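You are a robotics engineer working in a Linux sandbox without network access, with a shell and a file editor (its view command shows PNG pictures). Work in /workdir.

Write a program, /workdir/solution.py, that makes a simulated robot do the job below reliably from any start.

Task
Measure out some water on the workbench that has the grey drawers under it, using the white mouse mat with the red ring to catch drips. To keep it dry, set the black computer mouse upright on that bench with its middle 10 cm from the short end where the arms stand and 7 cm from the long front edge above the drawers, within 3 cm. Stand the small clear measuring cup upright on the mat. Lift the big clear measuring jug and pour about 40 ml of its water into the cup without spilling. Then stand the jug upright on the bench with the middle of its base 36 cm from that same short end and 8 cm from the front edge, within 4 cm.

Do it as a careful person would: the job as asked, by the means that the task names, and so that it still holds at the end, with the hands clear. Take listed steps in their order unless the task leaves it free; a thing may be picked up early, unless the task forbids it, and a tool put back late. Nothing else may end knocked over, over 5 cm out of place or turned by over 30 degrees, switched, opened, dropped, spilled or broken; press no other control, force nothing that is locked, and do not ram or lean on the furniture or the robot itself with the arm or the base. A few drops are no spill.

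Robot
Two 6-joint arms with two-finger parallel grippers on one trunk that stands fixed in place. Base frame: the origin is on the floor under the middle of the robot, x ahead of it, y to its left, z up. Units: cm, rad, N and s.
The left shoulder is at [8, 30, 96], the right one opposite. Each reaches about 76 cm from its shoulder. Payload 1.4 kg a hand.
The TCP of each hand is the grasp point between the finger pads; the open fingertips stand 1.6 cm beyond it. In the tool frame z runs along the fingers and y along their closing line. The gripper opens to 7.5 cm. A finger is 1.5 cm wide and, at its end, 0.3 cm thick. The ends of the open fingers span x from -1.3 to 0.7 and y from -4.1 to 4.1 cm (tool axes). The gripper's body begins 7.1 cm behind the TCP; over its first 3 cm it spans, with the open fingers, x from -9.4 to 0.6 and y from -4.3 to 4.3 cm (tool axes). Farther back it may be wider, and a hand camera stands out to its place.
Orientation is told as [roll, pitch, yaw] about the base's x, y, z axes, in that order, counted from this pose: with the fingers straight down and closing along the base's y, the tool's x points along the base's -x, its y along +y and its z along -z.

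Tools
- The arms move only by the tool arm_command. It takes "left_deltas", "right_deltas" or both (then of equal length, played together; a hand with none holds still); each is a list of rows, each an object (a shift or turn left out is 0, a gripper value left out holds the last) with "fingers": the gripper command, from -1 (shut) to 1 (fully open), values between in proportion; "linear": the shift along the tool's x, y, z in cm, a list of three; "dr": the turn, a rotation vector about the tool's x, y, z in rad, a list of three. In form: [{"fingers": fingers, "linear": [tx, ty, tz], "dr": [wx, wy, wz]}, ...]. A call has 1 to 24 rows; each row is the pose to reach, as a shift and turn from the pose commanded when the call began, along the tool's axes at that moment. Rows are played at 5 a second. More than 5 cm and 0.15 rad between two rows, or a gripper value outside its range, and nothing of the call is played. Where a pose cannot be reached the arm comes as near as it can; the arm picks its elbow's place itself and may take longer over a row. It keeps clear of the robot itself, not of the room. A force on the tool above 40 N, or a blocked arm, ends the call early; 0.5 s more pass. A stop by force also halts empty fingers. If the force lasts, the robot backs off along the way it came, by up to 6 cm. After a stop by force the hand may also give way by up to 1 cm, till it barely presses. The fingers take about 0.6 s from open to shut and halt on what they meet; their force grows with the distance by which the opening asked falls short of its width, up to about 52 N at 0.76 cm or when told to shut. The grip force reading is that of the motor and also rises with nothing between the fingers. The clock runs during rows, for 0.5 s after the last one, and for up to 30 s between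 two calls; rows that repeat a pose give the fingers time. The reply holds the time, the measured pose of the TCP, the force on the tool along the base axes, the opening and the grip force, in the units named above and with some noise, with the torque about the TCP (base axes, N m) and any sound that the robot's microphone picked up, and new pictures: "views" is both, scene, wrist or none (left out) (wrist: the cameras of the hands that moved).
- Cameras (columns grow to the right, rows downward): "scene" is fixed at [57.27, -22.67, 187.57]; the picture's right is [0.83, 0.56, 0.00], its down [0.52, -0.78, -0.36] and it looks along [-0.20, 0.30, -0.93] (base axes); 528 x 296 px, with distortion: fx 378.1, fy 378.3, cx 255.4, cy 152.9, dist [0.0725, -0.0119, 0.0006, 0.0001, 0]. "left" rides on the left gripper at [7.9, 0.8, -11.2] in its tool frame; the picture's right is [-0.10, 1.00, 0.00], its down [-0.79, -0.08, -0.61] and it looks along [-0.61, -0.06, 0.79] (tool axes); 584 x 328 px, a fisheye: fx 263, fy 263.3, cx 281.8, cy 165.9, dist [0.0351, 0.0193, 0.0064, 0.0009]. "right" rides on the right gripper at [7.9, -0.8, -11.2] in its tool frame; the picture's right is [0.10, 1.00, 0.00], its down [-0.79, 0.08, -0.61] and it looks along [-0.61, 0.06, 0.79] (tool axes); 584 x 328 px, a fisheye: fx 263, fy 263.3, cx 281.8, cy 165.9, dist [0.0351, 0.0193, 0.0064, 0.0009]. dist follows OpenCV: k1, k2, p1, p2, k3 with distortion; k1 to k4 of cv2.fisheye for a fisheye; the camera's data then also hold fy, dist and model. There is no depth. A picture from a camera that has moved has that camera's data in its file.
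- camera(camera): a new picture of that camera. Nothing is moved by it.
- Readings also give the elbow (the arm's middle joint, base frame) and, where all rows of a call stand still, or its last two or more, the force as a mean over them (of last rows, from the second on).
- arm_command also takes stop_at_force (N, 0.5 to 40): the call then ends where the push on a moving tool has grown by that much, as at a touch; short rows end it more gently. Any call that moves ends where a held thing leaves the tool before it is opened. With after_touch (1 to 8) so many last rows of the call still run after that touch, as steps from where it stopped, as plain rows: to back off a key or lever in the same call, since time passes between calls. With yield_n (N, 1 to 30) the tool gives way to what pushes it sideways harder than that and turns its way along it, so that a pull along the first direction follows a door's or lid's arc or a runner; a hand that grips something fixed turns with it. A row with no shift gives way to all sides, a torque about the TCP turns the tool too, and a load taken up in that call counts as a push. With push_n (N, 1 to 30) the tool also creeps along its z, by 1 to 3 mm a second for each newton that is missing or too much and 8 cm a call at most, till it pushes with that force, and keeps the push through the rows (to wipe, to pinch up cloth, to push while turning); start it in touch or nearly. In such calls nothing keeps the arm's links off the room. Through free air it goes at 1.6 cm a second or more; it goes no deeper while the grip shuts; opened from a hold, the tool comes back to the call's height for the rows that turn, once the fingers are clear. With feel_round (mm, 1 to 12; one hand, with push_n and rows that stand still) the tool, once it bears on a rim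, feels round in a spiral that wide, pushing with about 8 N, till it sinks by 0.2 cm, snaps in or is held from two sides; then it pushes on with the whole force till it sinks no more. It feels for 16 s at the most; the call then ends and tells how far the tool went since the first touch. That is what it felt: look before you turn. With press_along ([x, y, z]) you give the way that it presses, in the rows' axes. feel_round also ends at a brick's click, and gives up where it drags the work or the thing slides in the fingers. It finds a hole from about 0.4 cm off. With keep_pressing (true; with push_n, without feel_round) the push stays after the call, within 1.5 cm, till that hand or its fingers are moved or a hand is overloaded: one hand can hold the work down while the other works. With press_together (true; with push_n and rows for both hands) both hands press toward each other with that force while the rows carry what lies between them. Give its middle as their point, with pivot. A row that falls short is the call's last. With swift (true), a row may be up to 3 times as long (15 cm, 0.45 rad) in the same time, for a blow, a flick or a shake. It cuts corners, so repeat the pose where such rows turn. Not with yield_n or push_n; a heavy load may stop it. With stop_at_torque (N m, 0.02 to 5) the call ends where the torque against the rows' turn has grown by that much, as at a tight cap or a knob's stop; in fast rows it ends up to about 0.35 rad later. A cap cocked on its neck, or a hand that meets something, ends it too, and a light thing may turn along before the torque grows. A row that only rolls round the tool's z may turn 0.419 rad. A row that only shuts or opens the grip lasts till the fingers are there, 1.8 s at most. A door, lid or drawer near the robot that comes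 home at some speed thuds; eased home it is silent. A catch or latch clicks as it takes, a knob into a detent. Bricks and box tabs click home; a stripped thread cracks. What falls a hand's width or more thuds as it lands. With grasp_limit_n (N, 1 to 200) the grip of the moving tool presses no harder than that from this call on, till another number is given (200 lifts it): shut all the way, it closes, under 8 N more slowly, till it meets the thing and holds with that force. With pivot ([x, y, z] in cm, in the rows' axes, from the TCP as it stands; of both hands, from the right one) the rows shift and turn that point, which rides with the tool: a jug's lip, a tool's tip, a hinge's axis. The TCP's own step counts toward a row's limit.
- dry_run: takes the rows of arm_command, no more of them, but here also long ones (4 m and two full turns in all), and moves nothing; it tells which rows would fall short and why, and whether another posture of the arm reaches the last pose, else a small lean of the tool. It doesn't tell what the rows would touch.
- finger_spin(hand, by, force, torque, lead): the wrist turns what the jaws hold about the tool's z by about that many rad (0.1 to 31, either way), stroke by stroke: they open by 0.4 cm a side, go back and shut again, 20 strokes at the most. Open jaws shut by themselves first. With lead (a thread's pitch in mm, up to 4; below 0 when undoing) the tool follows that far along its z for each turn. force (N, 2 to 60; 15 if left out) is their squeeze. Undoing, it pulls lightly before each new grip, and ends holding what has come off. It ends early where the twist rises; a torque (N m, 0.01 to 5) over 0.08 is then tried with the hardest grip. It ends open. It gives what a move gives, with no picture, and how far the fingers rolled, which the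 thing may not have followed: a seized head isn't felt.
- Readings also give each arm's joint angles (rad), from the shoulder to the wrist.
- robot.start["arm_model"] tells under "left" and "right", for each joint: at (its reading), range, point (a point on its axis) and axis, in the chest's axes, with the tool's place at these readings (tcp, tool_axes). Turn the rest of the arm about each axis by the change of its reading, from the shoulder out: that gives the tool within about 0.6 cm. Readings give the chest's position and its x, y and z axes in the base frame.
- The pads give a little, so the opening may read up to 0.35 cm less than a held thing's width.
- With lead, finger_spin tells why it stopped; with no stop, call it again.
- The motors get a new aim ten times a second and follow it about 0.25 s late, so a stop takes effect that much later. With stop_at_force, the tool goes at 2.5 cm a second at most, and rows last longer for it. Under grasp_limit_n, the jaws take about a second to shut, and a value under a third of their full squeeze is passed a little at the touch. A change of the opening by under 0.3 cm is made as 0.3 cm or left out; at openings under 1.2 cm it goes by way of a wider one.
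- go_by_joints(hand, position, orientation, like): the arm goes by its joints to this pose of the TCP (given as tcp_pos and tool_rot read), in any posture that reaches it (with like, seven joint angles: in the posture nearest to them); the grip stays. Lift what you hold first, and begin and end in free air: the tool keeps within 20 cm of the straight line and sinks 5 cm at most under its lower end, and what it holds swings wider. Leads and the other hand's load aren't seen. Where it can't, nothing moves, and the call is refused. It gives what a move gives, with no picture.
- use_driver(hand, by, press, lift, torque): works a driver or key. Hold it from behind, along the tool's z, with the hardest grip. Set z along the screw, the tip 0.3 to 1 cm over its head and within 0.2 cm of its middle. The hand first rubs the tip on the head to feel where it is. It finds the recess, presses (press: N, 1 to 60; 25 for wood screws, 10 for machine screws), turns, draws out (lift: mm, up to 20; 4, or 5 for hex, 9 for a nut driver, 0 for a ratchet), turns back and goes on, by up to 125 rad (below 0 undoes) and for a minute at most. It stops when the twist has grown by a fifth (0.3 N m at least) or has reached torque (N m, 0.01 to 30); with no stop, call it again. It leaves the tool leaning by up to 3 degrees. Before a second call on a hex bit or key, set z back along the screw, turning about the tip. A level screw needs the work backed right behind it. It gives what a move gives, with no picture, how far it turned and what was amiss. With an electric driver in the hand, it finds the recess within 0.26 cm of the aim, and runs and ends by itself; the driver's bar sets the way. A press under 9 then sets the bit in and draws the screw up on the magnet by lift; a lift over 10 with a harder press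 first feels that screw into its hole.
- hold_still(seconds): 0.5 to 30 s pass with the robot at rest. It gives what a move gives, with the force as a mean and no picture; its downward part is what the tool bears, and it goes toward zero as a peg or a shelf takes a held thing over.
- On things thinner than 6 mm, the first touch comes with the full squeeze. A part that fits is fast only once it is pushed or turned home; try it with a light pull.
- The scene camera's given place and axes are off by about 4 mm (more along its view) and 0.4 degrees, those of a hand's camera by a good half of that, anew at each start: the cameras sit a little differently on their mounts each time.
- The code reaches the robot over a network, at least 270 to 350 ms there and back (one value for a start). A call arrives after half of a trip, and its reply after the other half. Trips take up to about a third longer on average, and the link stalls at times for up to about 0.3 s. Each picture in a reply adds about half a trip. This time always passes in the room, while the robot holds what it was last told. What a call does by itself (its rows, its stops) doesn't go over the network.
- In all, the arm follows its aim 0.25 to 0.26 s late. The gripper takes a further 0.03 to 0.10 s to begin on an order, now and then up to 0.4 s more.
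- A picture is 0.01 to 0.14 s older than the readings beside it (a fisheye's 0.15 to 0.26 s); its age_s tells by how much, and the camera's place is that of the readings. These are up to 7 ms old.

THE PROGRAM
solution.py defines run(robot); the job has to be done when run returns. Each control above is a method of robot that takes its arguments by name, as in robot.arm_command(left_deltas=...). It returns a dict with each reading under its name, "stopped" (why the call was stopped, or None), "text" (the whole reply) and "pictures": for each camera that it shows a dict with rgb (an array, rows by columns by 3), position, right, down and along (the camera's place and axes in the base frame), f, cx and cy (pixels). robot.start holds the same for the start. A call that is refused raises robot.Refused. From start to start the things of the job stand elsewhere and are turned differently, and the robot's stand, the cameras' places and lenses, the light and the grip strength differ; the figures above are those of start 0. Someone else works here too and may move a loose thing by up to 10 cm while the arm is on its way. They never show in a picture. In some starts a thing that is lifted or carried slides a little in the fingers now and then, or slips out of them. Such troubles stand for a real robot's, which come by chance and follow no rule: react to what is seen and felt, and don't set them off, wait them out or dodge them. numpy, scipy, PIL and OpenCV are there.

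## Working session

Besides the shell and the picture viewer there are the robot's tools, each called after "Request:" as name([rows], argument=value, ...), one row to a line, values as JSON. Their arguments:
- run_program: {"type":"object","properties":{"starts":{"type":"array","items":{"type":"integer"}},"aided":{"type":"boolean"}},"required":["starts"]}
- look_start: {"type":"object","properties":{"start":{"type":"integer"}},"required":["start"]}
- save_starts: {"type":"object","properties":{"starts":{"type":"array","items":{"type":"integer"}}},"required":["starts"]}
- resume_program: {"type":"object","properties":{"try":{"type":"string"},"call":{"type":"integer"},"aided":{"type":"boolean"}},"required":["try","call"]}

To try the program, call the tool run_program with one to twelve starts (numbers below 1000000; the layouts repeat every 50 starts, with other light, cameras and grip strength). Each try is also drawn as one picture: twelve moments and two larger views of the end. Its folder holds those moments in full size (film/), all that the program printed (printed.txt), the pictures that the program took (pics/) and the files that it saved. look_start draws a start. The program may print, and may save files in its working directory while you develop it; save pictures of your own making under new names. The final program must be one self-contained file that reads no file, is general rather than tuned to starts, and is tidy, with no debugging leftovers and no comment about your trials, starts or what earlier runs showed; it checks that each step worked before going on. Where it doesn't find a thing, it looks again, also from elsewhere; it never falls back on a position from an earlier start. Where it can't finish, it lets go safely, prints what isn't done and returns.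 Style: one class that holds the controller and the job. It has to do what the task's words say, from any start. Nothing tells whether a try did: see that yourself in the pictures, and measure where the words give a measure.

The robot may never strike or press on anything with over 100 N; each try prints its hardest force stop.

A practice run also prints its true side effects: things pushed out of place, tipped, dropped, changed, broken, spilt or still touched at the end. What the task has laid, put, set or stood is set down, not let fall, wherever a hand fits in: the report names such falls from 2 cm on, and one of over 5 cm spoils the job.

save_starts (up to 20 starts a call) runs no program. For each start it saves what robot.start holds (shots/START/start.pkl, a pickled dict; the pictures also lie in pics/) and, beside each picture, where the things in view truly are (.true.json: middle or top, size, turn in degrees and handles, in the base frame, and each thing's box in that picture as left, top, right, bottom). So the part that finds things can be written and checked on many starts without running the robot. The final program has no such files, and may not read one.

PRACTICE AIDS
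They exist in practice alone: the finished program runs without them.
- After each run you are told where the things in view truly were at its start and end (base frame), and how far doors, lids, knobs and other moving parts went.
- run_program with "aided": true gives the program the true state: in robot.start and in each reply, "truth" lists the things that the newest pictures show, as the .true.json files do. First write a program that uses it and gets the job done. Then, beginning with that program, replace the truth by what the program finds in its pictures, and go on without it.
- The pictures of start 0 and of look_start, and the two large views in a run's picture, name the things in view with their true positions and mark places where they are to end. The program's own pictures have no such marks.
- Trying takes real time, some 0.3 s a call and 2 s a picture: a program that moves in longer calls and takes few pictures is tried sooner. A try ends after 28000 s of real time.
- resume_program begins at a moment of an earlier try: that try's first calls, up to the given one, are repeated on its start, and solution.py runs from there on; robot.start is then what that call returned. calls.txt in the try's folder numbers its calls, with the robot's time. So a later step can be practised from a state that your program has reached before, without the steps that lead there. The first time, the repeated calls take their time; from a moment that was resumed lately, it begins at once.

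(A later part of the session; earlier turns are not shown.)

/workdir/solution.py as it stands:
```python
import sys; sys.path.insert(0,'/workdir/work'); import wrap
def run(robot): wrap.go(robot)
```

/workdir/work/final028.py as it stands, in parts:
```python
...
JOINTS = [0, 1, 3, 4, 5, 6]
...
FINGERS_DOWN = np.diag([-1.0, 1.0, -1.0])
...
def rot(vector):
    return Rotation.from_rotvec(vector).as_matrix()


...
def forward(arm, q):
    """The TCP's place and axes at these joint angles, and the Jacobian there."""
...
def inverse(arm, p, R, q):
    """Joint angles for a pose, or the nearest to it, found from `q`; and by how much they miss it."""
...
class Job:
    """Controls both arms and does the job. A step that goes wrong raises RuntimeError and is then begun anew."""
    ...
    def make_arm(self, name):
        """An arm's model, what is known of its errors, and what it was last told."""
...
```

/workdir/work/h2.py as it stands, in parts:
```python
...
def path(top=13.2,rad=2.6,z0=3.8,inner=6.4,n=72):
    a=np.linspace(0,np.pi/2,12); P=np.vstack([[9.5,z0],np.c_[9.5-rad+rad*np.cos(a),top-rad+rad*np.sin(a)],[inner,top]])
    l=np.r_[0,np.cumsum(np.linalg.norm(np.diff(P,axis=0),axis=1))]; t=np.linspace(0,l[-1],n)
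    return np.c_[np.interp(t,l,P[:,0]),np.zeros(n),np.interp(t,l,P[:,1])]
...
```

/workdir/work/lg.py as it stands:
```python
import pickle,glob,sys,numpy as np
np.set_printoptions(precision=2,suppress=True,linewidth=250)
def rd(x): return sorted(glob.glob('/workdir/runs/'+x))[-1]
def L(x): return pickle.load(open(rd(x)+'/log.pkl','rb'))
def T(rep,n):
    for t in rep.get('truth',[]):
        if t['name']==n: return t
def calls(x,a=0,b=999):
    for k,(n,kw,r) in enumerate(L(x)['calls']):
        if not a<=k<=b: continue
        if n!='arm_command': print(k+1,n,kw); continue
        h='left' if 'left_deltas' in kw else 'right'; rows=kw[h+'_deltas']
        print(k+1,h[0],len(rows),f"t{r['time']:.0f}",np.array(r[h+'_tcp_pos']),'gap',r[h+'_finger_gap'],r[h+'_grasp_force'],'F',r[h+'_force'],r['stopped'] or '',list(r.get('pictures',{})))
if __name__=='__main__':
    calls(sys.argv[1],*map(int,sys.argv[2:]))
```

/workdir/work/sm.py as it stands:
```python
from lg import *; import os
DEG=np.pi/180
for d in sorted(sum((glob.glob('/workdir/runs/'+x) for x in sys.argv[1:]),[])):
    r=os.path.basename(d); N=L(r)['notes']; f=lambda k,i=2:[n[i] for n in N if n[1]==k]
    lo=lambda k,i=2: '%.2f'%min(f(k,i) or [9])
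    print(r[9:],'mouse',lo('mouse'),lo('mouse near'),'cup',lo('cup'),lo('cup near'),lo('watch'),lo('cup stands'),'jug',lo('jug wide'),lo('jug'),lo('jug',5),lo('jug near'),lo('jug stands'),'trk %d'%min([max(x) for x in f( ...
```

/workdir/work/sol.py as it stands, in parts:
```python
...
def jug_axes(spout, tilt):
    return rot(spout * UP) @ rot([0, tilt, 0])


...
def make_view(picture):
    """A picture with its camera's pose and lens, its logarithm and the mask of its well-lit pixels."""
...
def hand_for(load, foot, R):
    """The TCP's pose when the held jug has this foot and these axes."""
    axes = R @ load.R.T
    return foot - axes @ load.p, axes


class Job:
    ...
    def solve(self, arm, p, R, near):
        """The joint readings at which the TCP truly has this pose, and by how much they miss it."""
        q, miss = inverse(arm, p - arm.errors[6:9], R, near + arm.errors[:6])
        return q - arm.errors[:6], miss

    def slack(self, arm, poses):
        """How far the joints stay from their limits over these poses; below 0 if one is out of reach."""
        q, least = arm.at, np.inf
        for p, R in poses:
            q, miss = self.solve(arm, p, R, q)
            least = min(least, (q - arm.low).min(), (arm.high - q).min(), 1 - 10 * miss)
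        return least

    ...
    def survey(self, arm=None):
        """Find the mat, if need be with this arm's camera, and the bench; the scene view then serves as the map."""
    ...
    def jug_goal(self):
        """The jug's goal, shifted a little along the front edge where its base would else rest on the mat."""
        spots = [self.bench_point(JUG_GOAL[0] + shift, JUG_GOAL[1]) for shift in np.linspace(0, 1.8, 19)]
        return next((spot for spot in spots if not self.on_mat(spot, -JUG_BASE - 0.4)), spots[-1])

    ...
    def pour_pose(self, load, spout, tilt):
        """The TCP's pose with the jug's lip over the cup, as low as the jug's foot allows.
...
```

Request:
run_program(starts=[508,509,608,619,635,612], aided=true)

```text
start 508: the program ran to its end; ended at 345 s after 225 calls; force stops 0; side effects: none; picture: runs/035_start508/film.png
truly, at the start (base frame, cm): computer mouse middle [49.6, 4.9, 94.2], turned -117.0 degrees; workbench right end top [36.1, 4.9, 92.0], turned -135.0 degrees; measuring cup middle [42.0, -13.9, 94.5], turned 126.0 degrees; mouse pad middle [54.2, 1.8, 92.1], turned -115.0 degrees; measuring jug middle [56.2, 25.1, 99.2], turned -135.0 degrees; workbench middle [113.1, 50.6, 46.0], turned -135.0 degrees; workshop sign middle [63.8, -15.3, 104.4], turned -132.0 degrees
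truly, at the end (base frame, cm): computer mouse middle [33.7, 1.8, 93.9], turned -120.0 degrees; workbench right end top [36.1, 4.9, 92.0], turned -135.0 degrees; measuring cup middle [53.9, 1.6, 94.8], turned 126.0 degrees; mouse pad middle [54.2, 1.8, 92.1], turned -115.0 degrees; measuring jug middle [53.1, 19.9, 99.2], turned -133.0 degrees; workbench middle [113.1, 50.6, 46.0], turned -135.0 degrees; workshop sign middle [63.8, -15.3, 104.4], turned -132.0 degrees
truly, parts that move: top chest drawer slides from 0 (shut) to 380 (open) mm: 0 at the start, 0 to 0 on the way, 0 at the end; second chest drawer slides from 0 (shut) to 380 (open) mm: 0 at the start, 0 to 0 on the way, 0 at the end; rear brake lever turns from 0 (shut) to 13 (open) degrees: -0 at the start, -0 to -0 on the way, -0 at the end; gear shifter turns from 0 (shut) to 60 (open) degrees: 0 at the start, 0 to 0 on the way, 0 at the end
Done: about 39 ml are in the cup.

start 509: the program ran to its end; ended at 252 s after 166 calls; force stops 0; side effects: none; picture: runs/035_start509/film.png
truly, at the start (base frame, cm): computer mouse middle [49.6, 4.9, 94.2], turned -117.0 degrees; workbench right end top [36.1, 4.9, 92.0], turned -135.0 degrees; measuring cup middle [38.7, -10.5, 94.5], turned 107.0 degrees; mouse pad middle [54.2, 1.8, 92.1], turned -115.0 degrees; measuring jug middle [56.2, 25.1, 99.2], turned -135.0 degrees; workbench middle [113.1, 50.6, 46.0], turned -135.0 degrees; workshop sign middle [63.8, -15.3, 104.4], turned -132.0 degrees; vice handle middle [-4.0, -50.6, 96.1], turned to 3960.0 degrees (shut 0.0, open 6300.0)
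truly, at the end (base frame, cm): computer mouse middle [33.5, 2.2, 93.9], turned -117.0 degrees; workbench right end top [36.1, 4.9, 92.0], turned -135.0 degrees; measuring cup middle [54.2, 1.2, 94.8], turned 107.0 degrees; mouse pad middle [54.2, 1.8, 92.1], turned -115.0 degrees; measuring jug middle [52.4, 20.6, 99.2], turned -135.0 degrees; workbench middle [113.1, 50.6, 46.0], turned -135.0 degrees; workshop sign middle [63.8, -15.3, 104.4], turned -132.0 degrees; vice handle middle [-4.0, -50.6, 96.1], turned to 3960.0 degrees (shut 0.0, open 6300.0)
truly, parts that move: vice handle turns from 0 (shut) to 6300 (open) degrees: 3960 at the start, 3960 to 3960 on the way, 3960 at the end; top chest drawer slides from 0 (shut) to 380 (open) mm: 0 at the start, 0 to 0 on the way, 0 at the end; second chest drawer slides from 0 (shut) to 380 (open) mm: 0 at the start, 0 to 0 on the way, 0 at the end; rear brake lever turns from 0 (shut) to 13 (open) degrees: -0 at the start, -0 to -0 on the way, -0 at the end; gear shifter turns from 0 (shut) to 60 (open) degrees: 0 at the start, 0 to 0 on the way, 0 at the end
Done: about 41 ml are in the cup.

start 608: the program ran to its end; ended at 259 s after 171 calls; force stops 0; side effects: none; picture: runs/035_start608/film.png
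truly, at the start (base frame, cm): computer mouse middle [49.6, 4.9, 94.2], turned -117.0 degrees; workbench right end top [36.1, 4.9, 92.0], turned -135.0 degrees; measuring cup middle [42.0, -13.9, 94.5], turned 126.0 degrees; mouse pad middle [54.2, 1.8, 92.1], turned -115.0 degrees; measuring jug middle [56.2, 25.1, 99.2], turned -135.0 degrees; workbench middle [113.1, 50.6, 46.0], turned -135.0 degrees; degreaser can middle [60.1, -26.5, 101.4], turned -75.0 degrees; workshop sign middle [63.8, -15.3, 104.4], turned -132.0 degrees
truly, at the end (base frame, cm): computer mouse middle [33.1, 2.2, 93.9], turned -118.0 degrees; workbench right end top [36.1, 4.9, 92.0], turned -135.0 degrees; measuring cup middle [54.0, 1.2, 94.8], turned 126.0 degrees; mouse pad middle [54.2, 1.8, 92.1], turned -115.0 degrees; measuring jug middle [52.8, 20.2, 99.2], turned -133.0 degrees; workbench middle [113.1, 50.6, 46.0], turned -135.0 degrees; degreaser can middle [60.1, -26.5, 101.4], turned -75.0 degrees; workshop sign middle [63.8, -15.3, 104.4], turned -132.0 degrees; gear shifter middle [37.9, 70.4, 116.2], turned to 0.0 degrees (shut 0.0, open 60.0); rear brake lever middle [39.5, 71.0, 112.8], turned to -0.0 degrees (shut 0.0, open 13.0)
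truly, parts that move: gear shifter turns from 0 (shut) to 60 (open) degrees: 0 at the start, 0 to 0 on the way, 0 at the end; rear brake lever turns from 0 (shut) to 13 (open) degrees: -0 at the start, -0 to -0 on the way, -0 at the end; top chest drawer slides from 0 (shut) to 380 (open) mm: 0 at the start, 0 to 0 on the way, 0 at the end; second chest drawer slides from 0 (shut) to 380 (open) mm: 0 at the start, 0 to 0 on the way, 0 at the end
Done: about 41 ml are in the cup.

start 619: the program ran to its end; ended at 280 s after 150 calls; force stops 0; side effects: jug is still touched; picture: runs/035_start619/film.png
truly, at the start (base frame, cm): computer mouse middle [49.6, 4.9, 94.2], turned -117.0 degrees; workbench right end top [36.1, 4.9, 92.0], turned -135.0 degrees; measuring cup middle [37.8, -9.1, 94.5], turned 14.0 degrees; mouse pad middle [54.2, 1.8, 92.1], turned -115.0 degrees; measuring jug middle [59.8, 29.4, 99.2], turned -140.0 degrees; workbench middle [113.1, 50.6, 46.0], turned -135.0 degrees; degreaser can middle [60.1, -26.5, 101.4], turned -75.0 degrees; top chest drawer middle [75.7, 22.4, 73.7], slid to 0.0 (shut 0.0, open 38.0); workshop sign middle [63.8, -15.3, 104.4], turned -132.0 degrees; second chest drawer middle [75.7, 22.4, 67.6], slid to 0.0 (shut 0.0, open 38.0)
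truly, at the end (base frame, cm): computer mouse middle [33.4, 1.9, 93.9], turned -119.0 degrees; workbench right end top [36.1, 4.9, 92.0], turned -135.0 degrees; measuring cup middle [53.8, 1.5, 94.8], turned 14.0 degrees; mouse pad middle [54.3, 1.8, 92.1], turned -115.0 degrees; measuring jug middle [50.4, 20.5, 99.7], turned -130.0 degrees; workbench middle [113.1, 50.6, 46.0], turned -135.0 degrees; degreaser can middle [60.1, -26.5, 101.4], turned -75.0 degrees; workshop sign middle [63.8, -15.3, 104.4], turned -132.0 degrees; top chest drawer middle [75.7, 22.4, 73.7], slid to 0.0 (shut 0.0, open 38.0); second chest drawer middle [75.7, 22.4, 67.6], slid to 0.0 (shut 0.0, open 38.0)
truly, parts that move: top chest drawer slides from 0 (shut) to 380 (open) mm: 0 at the start, 0 to 0 on the way, 0 at the end; second chest drawer slides from 0 (shut) to 380 (open) mm: 0 at the start, 0 to 0 on the way, 0 at the end; rear brake lever turns from 0 (shut) to 13 (open) degrees: -0 at the start, -0 to -0 on the way, -0 at the end; gear shifter turns from 0 (shut) to 60 (open) degrees: 0 at the start, 0 to 0 on the way, 0 at the end
Not done: pouring the water, standing the jug at its place, checking the mouse's place (the jug could not be set down).

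start 635: the program ran to its end; ended at 264 s after 183 calls; force stops 0; side effects: none; picture: runs/035_start635/film.png
truly, at the start (base frame, cm): computer mouse middle [49.6, 4.9, 94.2], turned -117.0 degrees; workbench right end top [36.1, 4.9, 92.0], turned -135.0 degrees; measuring cup middle [42.4, -15.5, 94.5], turned 94.0 degrees; mouse pad middle [54.2, 1.8, 92.1], turned -115.0 degrees; measuring jug middle [57.5, 27.7, 99.2], turned -127.0 degrees; workbench middle [113.1, 50.6, 46.0], turned -135.0 degrees; degreaser can middle [60.1, -26.5, 101.4], turned -75.0 degrees; workshop sign middle [63.8, -15.3, 104.4], turned -132.0 degrees
truly, at the end (base frame, cm): computer mouse middle [33.5, 2.1, 93.9], turned -117.0 degrees; workbench right end top [36.1, 4.9, 92.0], turned -135.0 degrees; measuring cup middle [54.2, 1.5, 94.8], turned 95.0 degrees; mouse pad middle [54.2, 1.8, 92.1], turned -115.0 degrees; measuring jug middle [52.8, 20.1, 99.2], turned -135.0 degrees; workbench middle [113.1, 50.6, 46.0], turned -135.0 degrees; degreaser can middle [60.1, -26.5, 101.4], turned -75.0 degrees; workshop sign middle [63.8, -15.3, 104.4], turned -132.0 degrees; rear brake lever middle [39.5, 71.0, 112.8], turned to -0.0 degrees (shut 0.0, open 13.0)
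truly, parts that move: rear brake lever turns from 0 (shut) to 13 (open) degrees: -0 at the start, -0 to -0 on the way, -0 at the end; top chest drawer slides from 0 (shut) to 380 (open) mm: 0 at the start, 0 to 0 on the way, 0 at the end; second chest drawer slides from 0 (shut) to 380 (open) mm: 0 at the start, 0 to 0 on the way, 0 at the end; gear shifter turns from 0 (shut) to 60 (open) degrees: 0 at the start, 0 to 0 on the way, 0 at the end
Done: about 39 ml are in the cup.

start 612: the program ran to its end; ended at 282 s after 196 calls; force stops 0; side effects: none; picture: runs/035_start612/film.png
truly, at the start (base frame, cm): computer mouse middle [49.6, 4.9, 94.2], turned -117.0 degrees; workbench right end top [36.1, 4.9, 92.0], turned -135.0 degrees; measuring cup middle [45.5, -16.3, 94.5], turned 5.0 degrees; mouse pad middle [54.2, 1.8, 92.1], turned -115.0 degrees; measuring jug middle [61.6, 31.0, 99.2], turned 43.0 degrees; workbench middle [113.1, 50.6, 46.0], turned -135.0 degrees; degreaser can middle [60.1, -26.5, 101.4], turned -75.0 degrees; top chest drawer middle [75.7, 22.4, 73.7], slid to 0.0 (shut 0.0, open 38.0); workshop sign middle [63.8, -15.3, 104.4], turned -132.0 degrees; second chest drawer middle [75.7, 22.4, 67.6], slid to 0.0 (shut 0.0, open 38.0)
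truly, at the end (base frame, cm): computer mouse middle [33.4, 1.9, 93.9], turned -117.0 degrees; workbench right end top [36.1, 4.9, 92.0], turned -135.0 degrees; measuring cup middle [54.0, 1.2, 94.8], turned 4.0 degrees; mouse pad middle [54.3, 1.8, 92.1], turned -115.0 degrees; measuring jug middle [54.5, 22.0, 99.2], turned 44.0 degrees; workbench middle [113.1, 50.6, 46.0], turned -135.0 degrees; degreaser can middle [60.1, -26.5, 101.4], turned -75.0 degrees; workshop sign middle [63.8, -15.3, 104.4], turned -132.0 degrees
truly, parts that move: top chest drawer slides from 0 (shut) to 380 (open) mm: 0 at the start, 0 to 0 on the way, 0 at the end; second chest drawer slides from 0 (shut) to 380 (open) mm: 0 at the start, 0 to 0 on the way, 0 at the end; gear shifter turns from 0 (shut) to 60 (open) degrees: 0 at the start, 0 to 0 on the way, 0 at the end; rear brake lever turns from 0 (shut) to 13 (open) degrees: -0 at the start, -0 to -0 on the way, -0 at the end; third chest drawer slides from 0 (shut) to 380 (open) mm: 0 at the start, 0 to 0 on the way, 0 at the end
Done: about 39 ml are in the cup.
```

```bash
cd /workdir/work; cp final028.py ../solution.py; python sm.py '035_*' | cut -c1-330; grep -vE " (gauge|look|errors|cup stands|empty|mat) " ../runs/035_start619/notes.txt | sed -n '/jug taken/,$p' | cut -c1-120 | head -24
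cat > lag.py <<'E'
from lg import *; from sol import *
def lags(r,a=0,b=999):
    G=L(r); j=Job.__new__(Job); j.robot=SimpleNamespace(start=G['start']); j.reply=G['start']; arm=j.make_arm('left'); p,R,_=forward(arm,arm.goal); out=[]
    print(r,'offsets',[n for n in G['notes'] if n[1]=='errors' and n[2]=='left'][-1][3][:6].round(3).tolist(),'vol',[round(n[4].volume) for n in G['notes'] if n[1]=='jug taken'])
    for k,(n,kw,rep) in enumerate(G['calls']):
        if n=='go_by_joints' and kw['hand']=='left': p=np.array(kw['position']); R=Rotation.from_euler('xyz',kw['orientation']).as_matrix()@FINGERS_DOWN
        if n!='arm_command' or 'left_deltas' not in kw: continue
        x=kw['left_deltas'][-1]; p,R=p+R@np.array(x['linear']),R@rot(np.array(x['dr'])); qm=np.array(rep['left_joint angles'])[JOINTS]
        if 0.6<rep['left_finger_gap']<2.6 and a<=k+1<=b:
            w=(qm-inverse(arm,p,R,qm)[0])[3]
            if rep['stopped'] or w>0.085: out.append('%d:%s'%(k+1,'STOP' if rep['stopped'] else '%.0f'%(1000*w)))
        if rep['stopped']: p,R,_=forward(arm,qm)
    print('  ',' '.join(out))
if __name__=='__main__':
    import os
    for d in sorted(sum((glob.glob('/workdir/runs/'+x) for x in sys.argv[1:]),[])): lags(os.path.basename(d))
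E
python lag.py '035_*'
```

```text
508 mouse 0.32 0.48 cup 0.43 0.40 0.48 0.46 jug 0.54 0.98 0.50 0.50 0.76 trk 38 agree 92 miss 0.0 [30. 39.] ['the left arm was stopp']
509 mouse 0.42 0.48 cup 0.44 0.50 0.49 0.48 jug 0.75 0.94 0.39 0.83 0.89 trk 35 agree 111 miss 0.0 [41.] []
608 mouse 0.32 0.49 cup 0.40 0.36 0.45 0.41 jug 0.72 0.98 0.36 0.78 0.72 trk 51 agree 85 miss 0.0 [41.] []
612 mouse 0.36 0.46 cup 0.49 0.49 0.53 0.51 jug 0.55 0.87 0.32 0.54 0.80 trk 70 agree 112 miss 0.0 [ 0. 39.] []
619 mouse 0.37 0.47 cup 0.44 0.51 0.51 0.51 jug 0.53 0.99 0.43 0.43 9.00 trk 92 agree 104 miss 0.0 [] ['the left arm was stopp', 'the left arm was stopp', 'the jug could not be s', 'the jug could not be s', 'the jug could not be s', 'the jug could not be s']
635 mouse 0.30 0.45 cup 0.51 0.62 0.55 0.49 jug 0.53 0.91 0.65 0.35 0.67 trk 45 agree 99 miss 0.5 [39.] []
76 t136 jug taken 0.93 [53.92 24.86 99.04] 
80 t148 trouble the left arm was stopped: stopped in row 15 (left hand): the arm was blocked; the commanded pose is now 
85 t153 track 0.00 [98. 35. 87. 96. 97. 42. 29.] [-0.15  0.55 -0.28] [-2.78  0.68 -0.5 ]     
96 t173 jug put [47.93 14.75 98.94]  [ 0.09  0.74  1.49  4.35 -0.09  1.98]
107 t191 jug wide 0.64 [54.2  21.53 92.  ]  
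113 t203 jug 0.99 [53.8  21.73 92.  ] 5.60 0.43 -132.00   
113 t203 grip plan 74 3 6.63
115 t210 jug near 0.74 [ 0.   -0.15  0.  ]
118 t213 jug near 0.75 [ 0.   -0.15  0.  ]
121 t220 jug taken 0.98 [47.71 14.49 98.94] 
124 t227 trouble the left arm was stopped: stopped in row 3 (left hand): the arm was blocked; the commanded pose is now 
127 t235 trouble the jug could not be set down RuntimeError
130 t241 trouble the jug could not be set down RuntimeError
133 t248 trouble the jug could not be set down RuntimeError
137 t256 trouble the jug could not be set down RuntimeError
143 t263 track 0.00 [92. 55. 73. 90. 83. 33. 34.] [-0.22  0.27 -0.13] [-2.73  1.58  0.07]     
035_start508 offsets [-0.002, 0.009, -0.005, 0.092, -0.033, 0.053] vol [391, 410]
   87:94 88:113 89:STOP 128:98 129:116 130:119 131:122 134:123 135:95 136:91 139:89 142:88 196:103 197:113 198:115 201:110 202:112 203:109 204:104 205:105 206:93
035_start509 offsets [0.003, -0.009, 0.011, 0.078, 0.018, -0.023] vol [357]
   74:103 75:113 76:116 77:100 78:108 81:103 138:108 139:108 142:96 143:110 144:104 145:104 146:105 147:103
035_start608 offsets [-0.011, -0.011, 0.017, 0.089, -0.029, 0.047] vol [384]
   80:97 81:117 82:116 83:113 84:117 87:118 88:87 89:91 92:87 144:115 145:113 148:121 149:116 150:115 151:108 152:104 153:90
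035_start612 offsets [0.002, -0.004, 0.009, 0.07, 0.003, 0.018] vol [333]
   91:103 92:105 167:122
035_start619 offsets [0.001, 0.002, -0.003, 0.094, -0.003, -0.026] vol [410, 426]
   77:88 78:101 79:113 80:STOP 122:95 123:126 124:STOP 125:STOP 126:STOP 127:STOP 128:STOP 129:STOP 130:STOP 131:STOP 132:STOP 133:STOP 134:STOP 136:STOP 137:STOP 146:STOP 147:STOP 148:STOP
035_start635 offsets [-0.005, -0.006, 0.009, 0.088, 0.011, -0.027] vol [325]
   80:93 81:103 82:108 83:96 84:93 87:108 155:100 156:102 159:91 160:105 161:110 162:101 163:94 164:88
```

```bash
cd /workdir/work
cat > lev.py <<'E'
from lg import *; from sol import *
def job(r):
    G=L(r); N=G['notes']; j=Job.__new__(Job); j.robot=SimpleNamespace(start=G['start']); j.reply=G['start']; arm=j.make_arm('left'); j.note=lambda *a:None
    arm.errors=[n for n in N if n[1]=='errors' and n[2]=='left'][-1][3]; arm.load=[n for n in N if n[1]=='jug taken'][0][4]
    v=make_view(G['start']['pictures']['scene']); j.scene=v; j.map=None; j.survey(); j.cup=[n for n in N if n[1]=='watch'][-1][3]; j.left=arm
    return j,arm
def sag(j,arm,p,R):
    q,m=j.solve(arm,p,R,arm.at); return (q-j.aim(arm,q)),j.slack(arm,[(p,R)])
if __name__=='__main__':
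  for r in sys.argv[1:]:
    j,arm=job(r); ld=arm.load; ld.volume=430; print(r,'side',ld.side, arm.points.round(1).tolist(),arm.tcp.round(1))
    az=range(-15,111,15) if ld.side>0 else range(-165,-29,15)
    print('az   ',' '.join('%9d'%a for a in az))
    f=lambda x:'%4.0f/%4.1f'%(1000*x[0][3],max(x[1],-1))
    print('stand',' '.join(f(sag(j,arm,*hand_for(ld,j.jug_goal()+4.5*UP,jug_axes(a*DEG,0)))) for a in az))
    for t in (0,10,20,30,45,60): print('pour%2d'%t,' '.join(f(sag(j,arm,*j.pour_pose(ld,a*DEG,t*DEG))) for a in az))
    for t in (10,20,30): print('stnd%2d'%t,' '.join(f(sag(j,arm,*hand_for(ld,j.jug_goal()+6*UP,jug_axes(a*DEG,t*DEG)))) for a in az))
E
python lev.py 035_start619 035_start612
```

```text
035_start619 side 1.0 [[6.0, 30.0, 91.9], [8.0, 30.0, 96.0], [19.7, 30.0, 119.7], [43.9, 30.0, 112.7], [47.9, 30.0, 105.3], [44.0, 30.0, 101.8]] [39.8 29.9 88.6]
az          -15         0        15        30        45        60        75        90       105
stand   40/-1.0   39/-1.0  104/ 0.3  139/ 0.6  149/ 0.8  139/ 0.8  115/ 0.9   84/ 0.9   53/ 0.7
pour 0   78/ 0.3  138/ 0.6  148/ 0.8  134/ 0.9  109/ 1.0   83/ 0.9   57/ 0.6   46/-1.0   43/-1.0
pour10   58/ 0.2  124/ 0.6  142/ 0.9  136/ 1.0  116/ 1.0   93/ 1.0   69/ 0.6   56/-1.0   52/-1.0
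pour20   36/ 0.1  108/ 0.5  133/ 0.9  136/ 1.0  123/ 1.0  104/ 1.0   82/ 0.7   66/-1.0   61/-1.0
pour30   27/-1.0   90/ 0.4  122/ 0.8  133/ 1.0  128/ 1.0  114/ 1.0   95/ 0.9   74/ 0.1   69/-1.0
pour45   13/-1.0   63/ 0.3  102/ 0.6  123/ 1.0  131/ 1.0  127/ 1.0  114/ 1.0   97/ 0.8   78/-1.0
pour60    1/-1.0   37/ 0.2   82/ 0.5  110/ 0.8  128/ 1.0  133/ 1.0  128/ 0.9  116/ 0.8   98/ 0.6
stnd10   44/-1.0   42/-1.0   85/ 0.3  125/ 0.6  141/ 0.9  140/ 0.9  123/ 1.0   97/ 1.0   67/ 0.8
stnd20   42/-1.0   39/-1.0   64/ 0.3  108/ 0.5  130/ 0.8  137/ 1.0  129/ 1.0  109/ 1.0   83/ 0.9
stnd30   36/-1.0   34/-1.0   40/ 0.2   91/ 0.4  117/ 0.7  130/ 1.0  132/ 1.0  120/ 1.0   98/ 1.0
035_start612 side -1.0 [[6.0, 30.0, 91.9], [8.0, 30.0, 96.0], [19.8, 30.0, 119.6], [44.1, 30.1, 112.7], [48.1, 30.2, 105.4], [44.2, 30.2, 101.8]] [39.9 30.2 88.6]
az         -165      -150      -135      -120      -105       -90       -75       -60       -45       -30
stand  -29/-1.0    2/ 0.4   35/ 0.6   67/ 0.8   98/ 1.0  127/ 0.8  146/ 0.8  148/ 0.8  127/ 0.5   73/ 0.2
pour 0   44/-1.0   47/-1.0   63/ 0.7   89/ 1.0  116/ 1.0  139/ 0.9  150/ 0.7  130/ 0.5   50/ 0.2   36/-1.0
pour10   53/-1.0   57/-1.0   74/ 0.8   98/ 1.0  122/ 1.0  139/ 1.0  141/ 0.9  116/ 0.4   36/-1.0   38/-1.0
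pour20   62/-1.0   66/-1.0   87/ 0.8  108/ 1.0  127/ 1.0  137/ 1.0  131/ 0.8   98/ 0.4   34/-1.0   38/-1.0
pour30   71/-1.0   79/ 0.4   99/ 0.9  118/ 1.0  130/ 1.0  132/ 1.0  117/ 0.7   79/ 0.3   29/-1.0   33/-1.0
pour45   81/ 0.2  100/ 0.8  117/ 1.0  128/ 1.0  130/ 1.0  120/ 0.9   96/ 0.5   48/ 0.2   15/-1.0   18/-1.0
pour60  101/ 0.7  118/ 0.9  130/ 0.9  133/ 1.0  125/ 1.0  105/ 0.7   75/ 0.4   17/ 0.2    3/-1.0    5/-1.0
stnd10  -21/-0.2   18/ 0.4   50/ 0.6   80/ 0.9  109/ 1.0  132/ 0.9  143/ 0.9  137/ 0.7  112/ 0.4   54/ 0.2
stnd20   -2/ 0.3   36/ 0.5   66/ 0.7   95/ 1.0  119/ 1.0  135/ 1.0  136/ 1.0  123/ 0.6   94/ 0.4   39/-1.0
stnd30   18/ 0.3   54/ 0.5   83/ 0.8  108/ 1.0  126/ 1.0  133/ 1.0  127/ 0.9  108/ 0.5   74/ 0.3   34/-1.0
```

```bash
cd /workdir/work
python - <<'E'
from lg import *; from sol import *
np.set_printoptions(precision=3,suppress=True,linewidth=250)
X=[];Y=[]
for r in ('029_start506','029_start507','029_start511','029_start513','029_start515','029_start520','035_start608','035_start612'):
    G=L(r); j=Job.__new__(Job); j.robot=SimpleNamespace(start=G['start']); j.reply=G['start']; arm=j.make_arm('left'); p,R,_=forward(arm,arm.goal)
    for k,(n,kw,rep) in enumerate(G['calls']):
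        if n=='go_by_joints' and kw['hand']=='left': p=np.array(kw['position']); R=Rotation.from_euler('xyz',kw['orientation']).as_matrix()@FINGERS_DOWN
        if n!='arm_command' or 'left_deltas' not in kw: continue
        x=kw['left_deltas'][-1]; p,R=p+R@np.array(x['linear']),R@rot(np.array(x['dr'])); qm=np.array(rep['left_joint angles'])[JOINTS]
        w=np.r_[rep['left_force'],100*np.array(rep['left_torque'])]
        X.append(forward(arm,qm)[2].T@w/STIFFNESS); Y.append(qm-inverse(arm,p,R,qm)[0])
X=np.array(X);Y=np.array(Y); print('slope',(X*Y).sum(0)/(X*X).sum(0)); print('rms lag',np.sqrt((Y**2).mean(0))); print('rms err',np.sqrt(((X-Y)**2).mean(0)))
E
```

```text
slope [ 0.168  0.64   0.755  0.326 -0.169  0.703]
rms lag [0.004 0.016 0.023 0.058 0.024 0.018]
rms err [0.01  0.013 0.012 0.087 0.046 0.012]
```

```bash
cd /workdir/work; python - <<'E'
from lg import *; from sol import *
np.set_printoptions(precision=3,suppress=True,linewidth=250)
X=[];Y=[];Z=[]
for r in ('029_start506','029_start507','029_start511','029_start513','029_start515','029_start520','035_start608','035_start612'):
    G=L(r); j=Job.__new__(Job); j.robot=SimpleNamespace(start=G['start']); j.reply=G['start']; arm=j.make_arm('left'); p,R,_=forward(arm,arm.goal)
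    for k,(n,kw,rep) in enumerate(G['calls']):
        if n=='go_by_joints' and kw['hand']=='left': p=np.array(kw['position']); R=Rotation.from_euler('xyz',kw['orientation']).as_matrix()@FINGERS_DOWN
        if n!='arm_command' or 'left_deltas' not in kw: continue
        x=kw['left_deltas'][-1]; p,R=p+R@np.array(x['linear']),R@rot(np.array(x['dr'])); qm=np.array(rep['left_joint angles'])[JOINTS]
        J=forward(arm,qm)[2]
        X.append(J[:3].T@np.array(rep['left_force'])/STIFFNESS); Z.append(J[3:].T@(100*np.array(rep['left_torque']))/STIFFNESS); Y.append(qm-inverse(arm,p,R,qm)[0])
X=np.array(X);Y=np.array(Y);Z=np.array(Z)
for i in range(6):
    A=np.c_[X[:,i],Z[:,i]]; c=np.linalg.lstsq(A,Y[:,i],rcond=None)[0]; print(i,c,'rms %.3f -> %.3f'%(np.sqrt((Y[:,i]**2).mean()),(A@c-Y[:,i]).std()))
print(arm.points.round(1),arm.tcp)
E
```

```text
0 [ 0.117 -1.428] rms 0.004 -> 0.003
1 [0.513 2.526] rms 0.016 -> 0.010
2 [0.65  3.421] rms 0.023 -> 0.009
3 [0.165 2.532] rms 0.058 -> 0.026
4 [-0.157  0.321] rms 0.024 -> 0.022
5 [0.384 0.756] rms 0.018 -> 0.009
[[  6.   30.   91.9]
 [  8.   30.   96. ]
 [ 19.8  30.  119.6]
 [ 44.1  30.1 112.7]
 [ 48.1  30.2 105.4]
 [ 44.2  30.2 101.8]] [39.94 30.2  88.63]
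```

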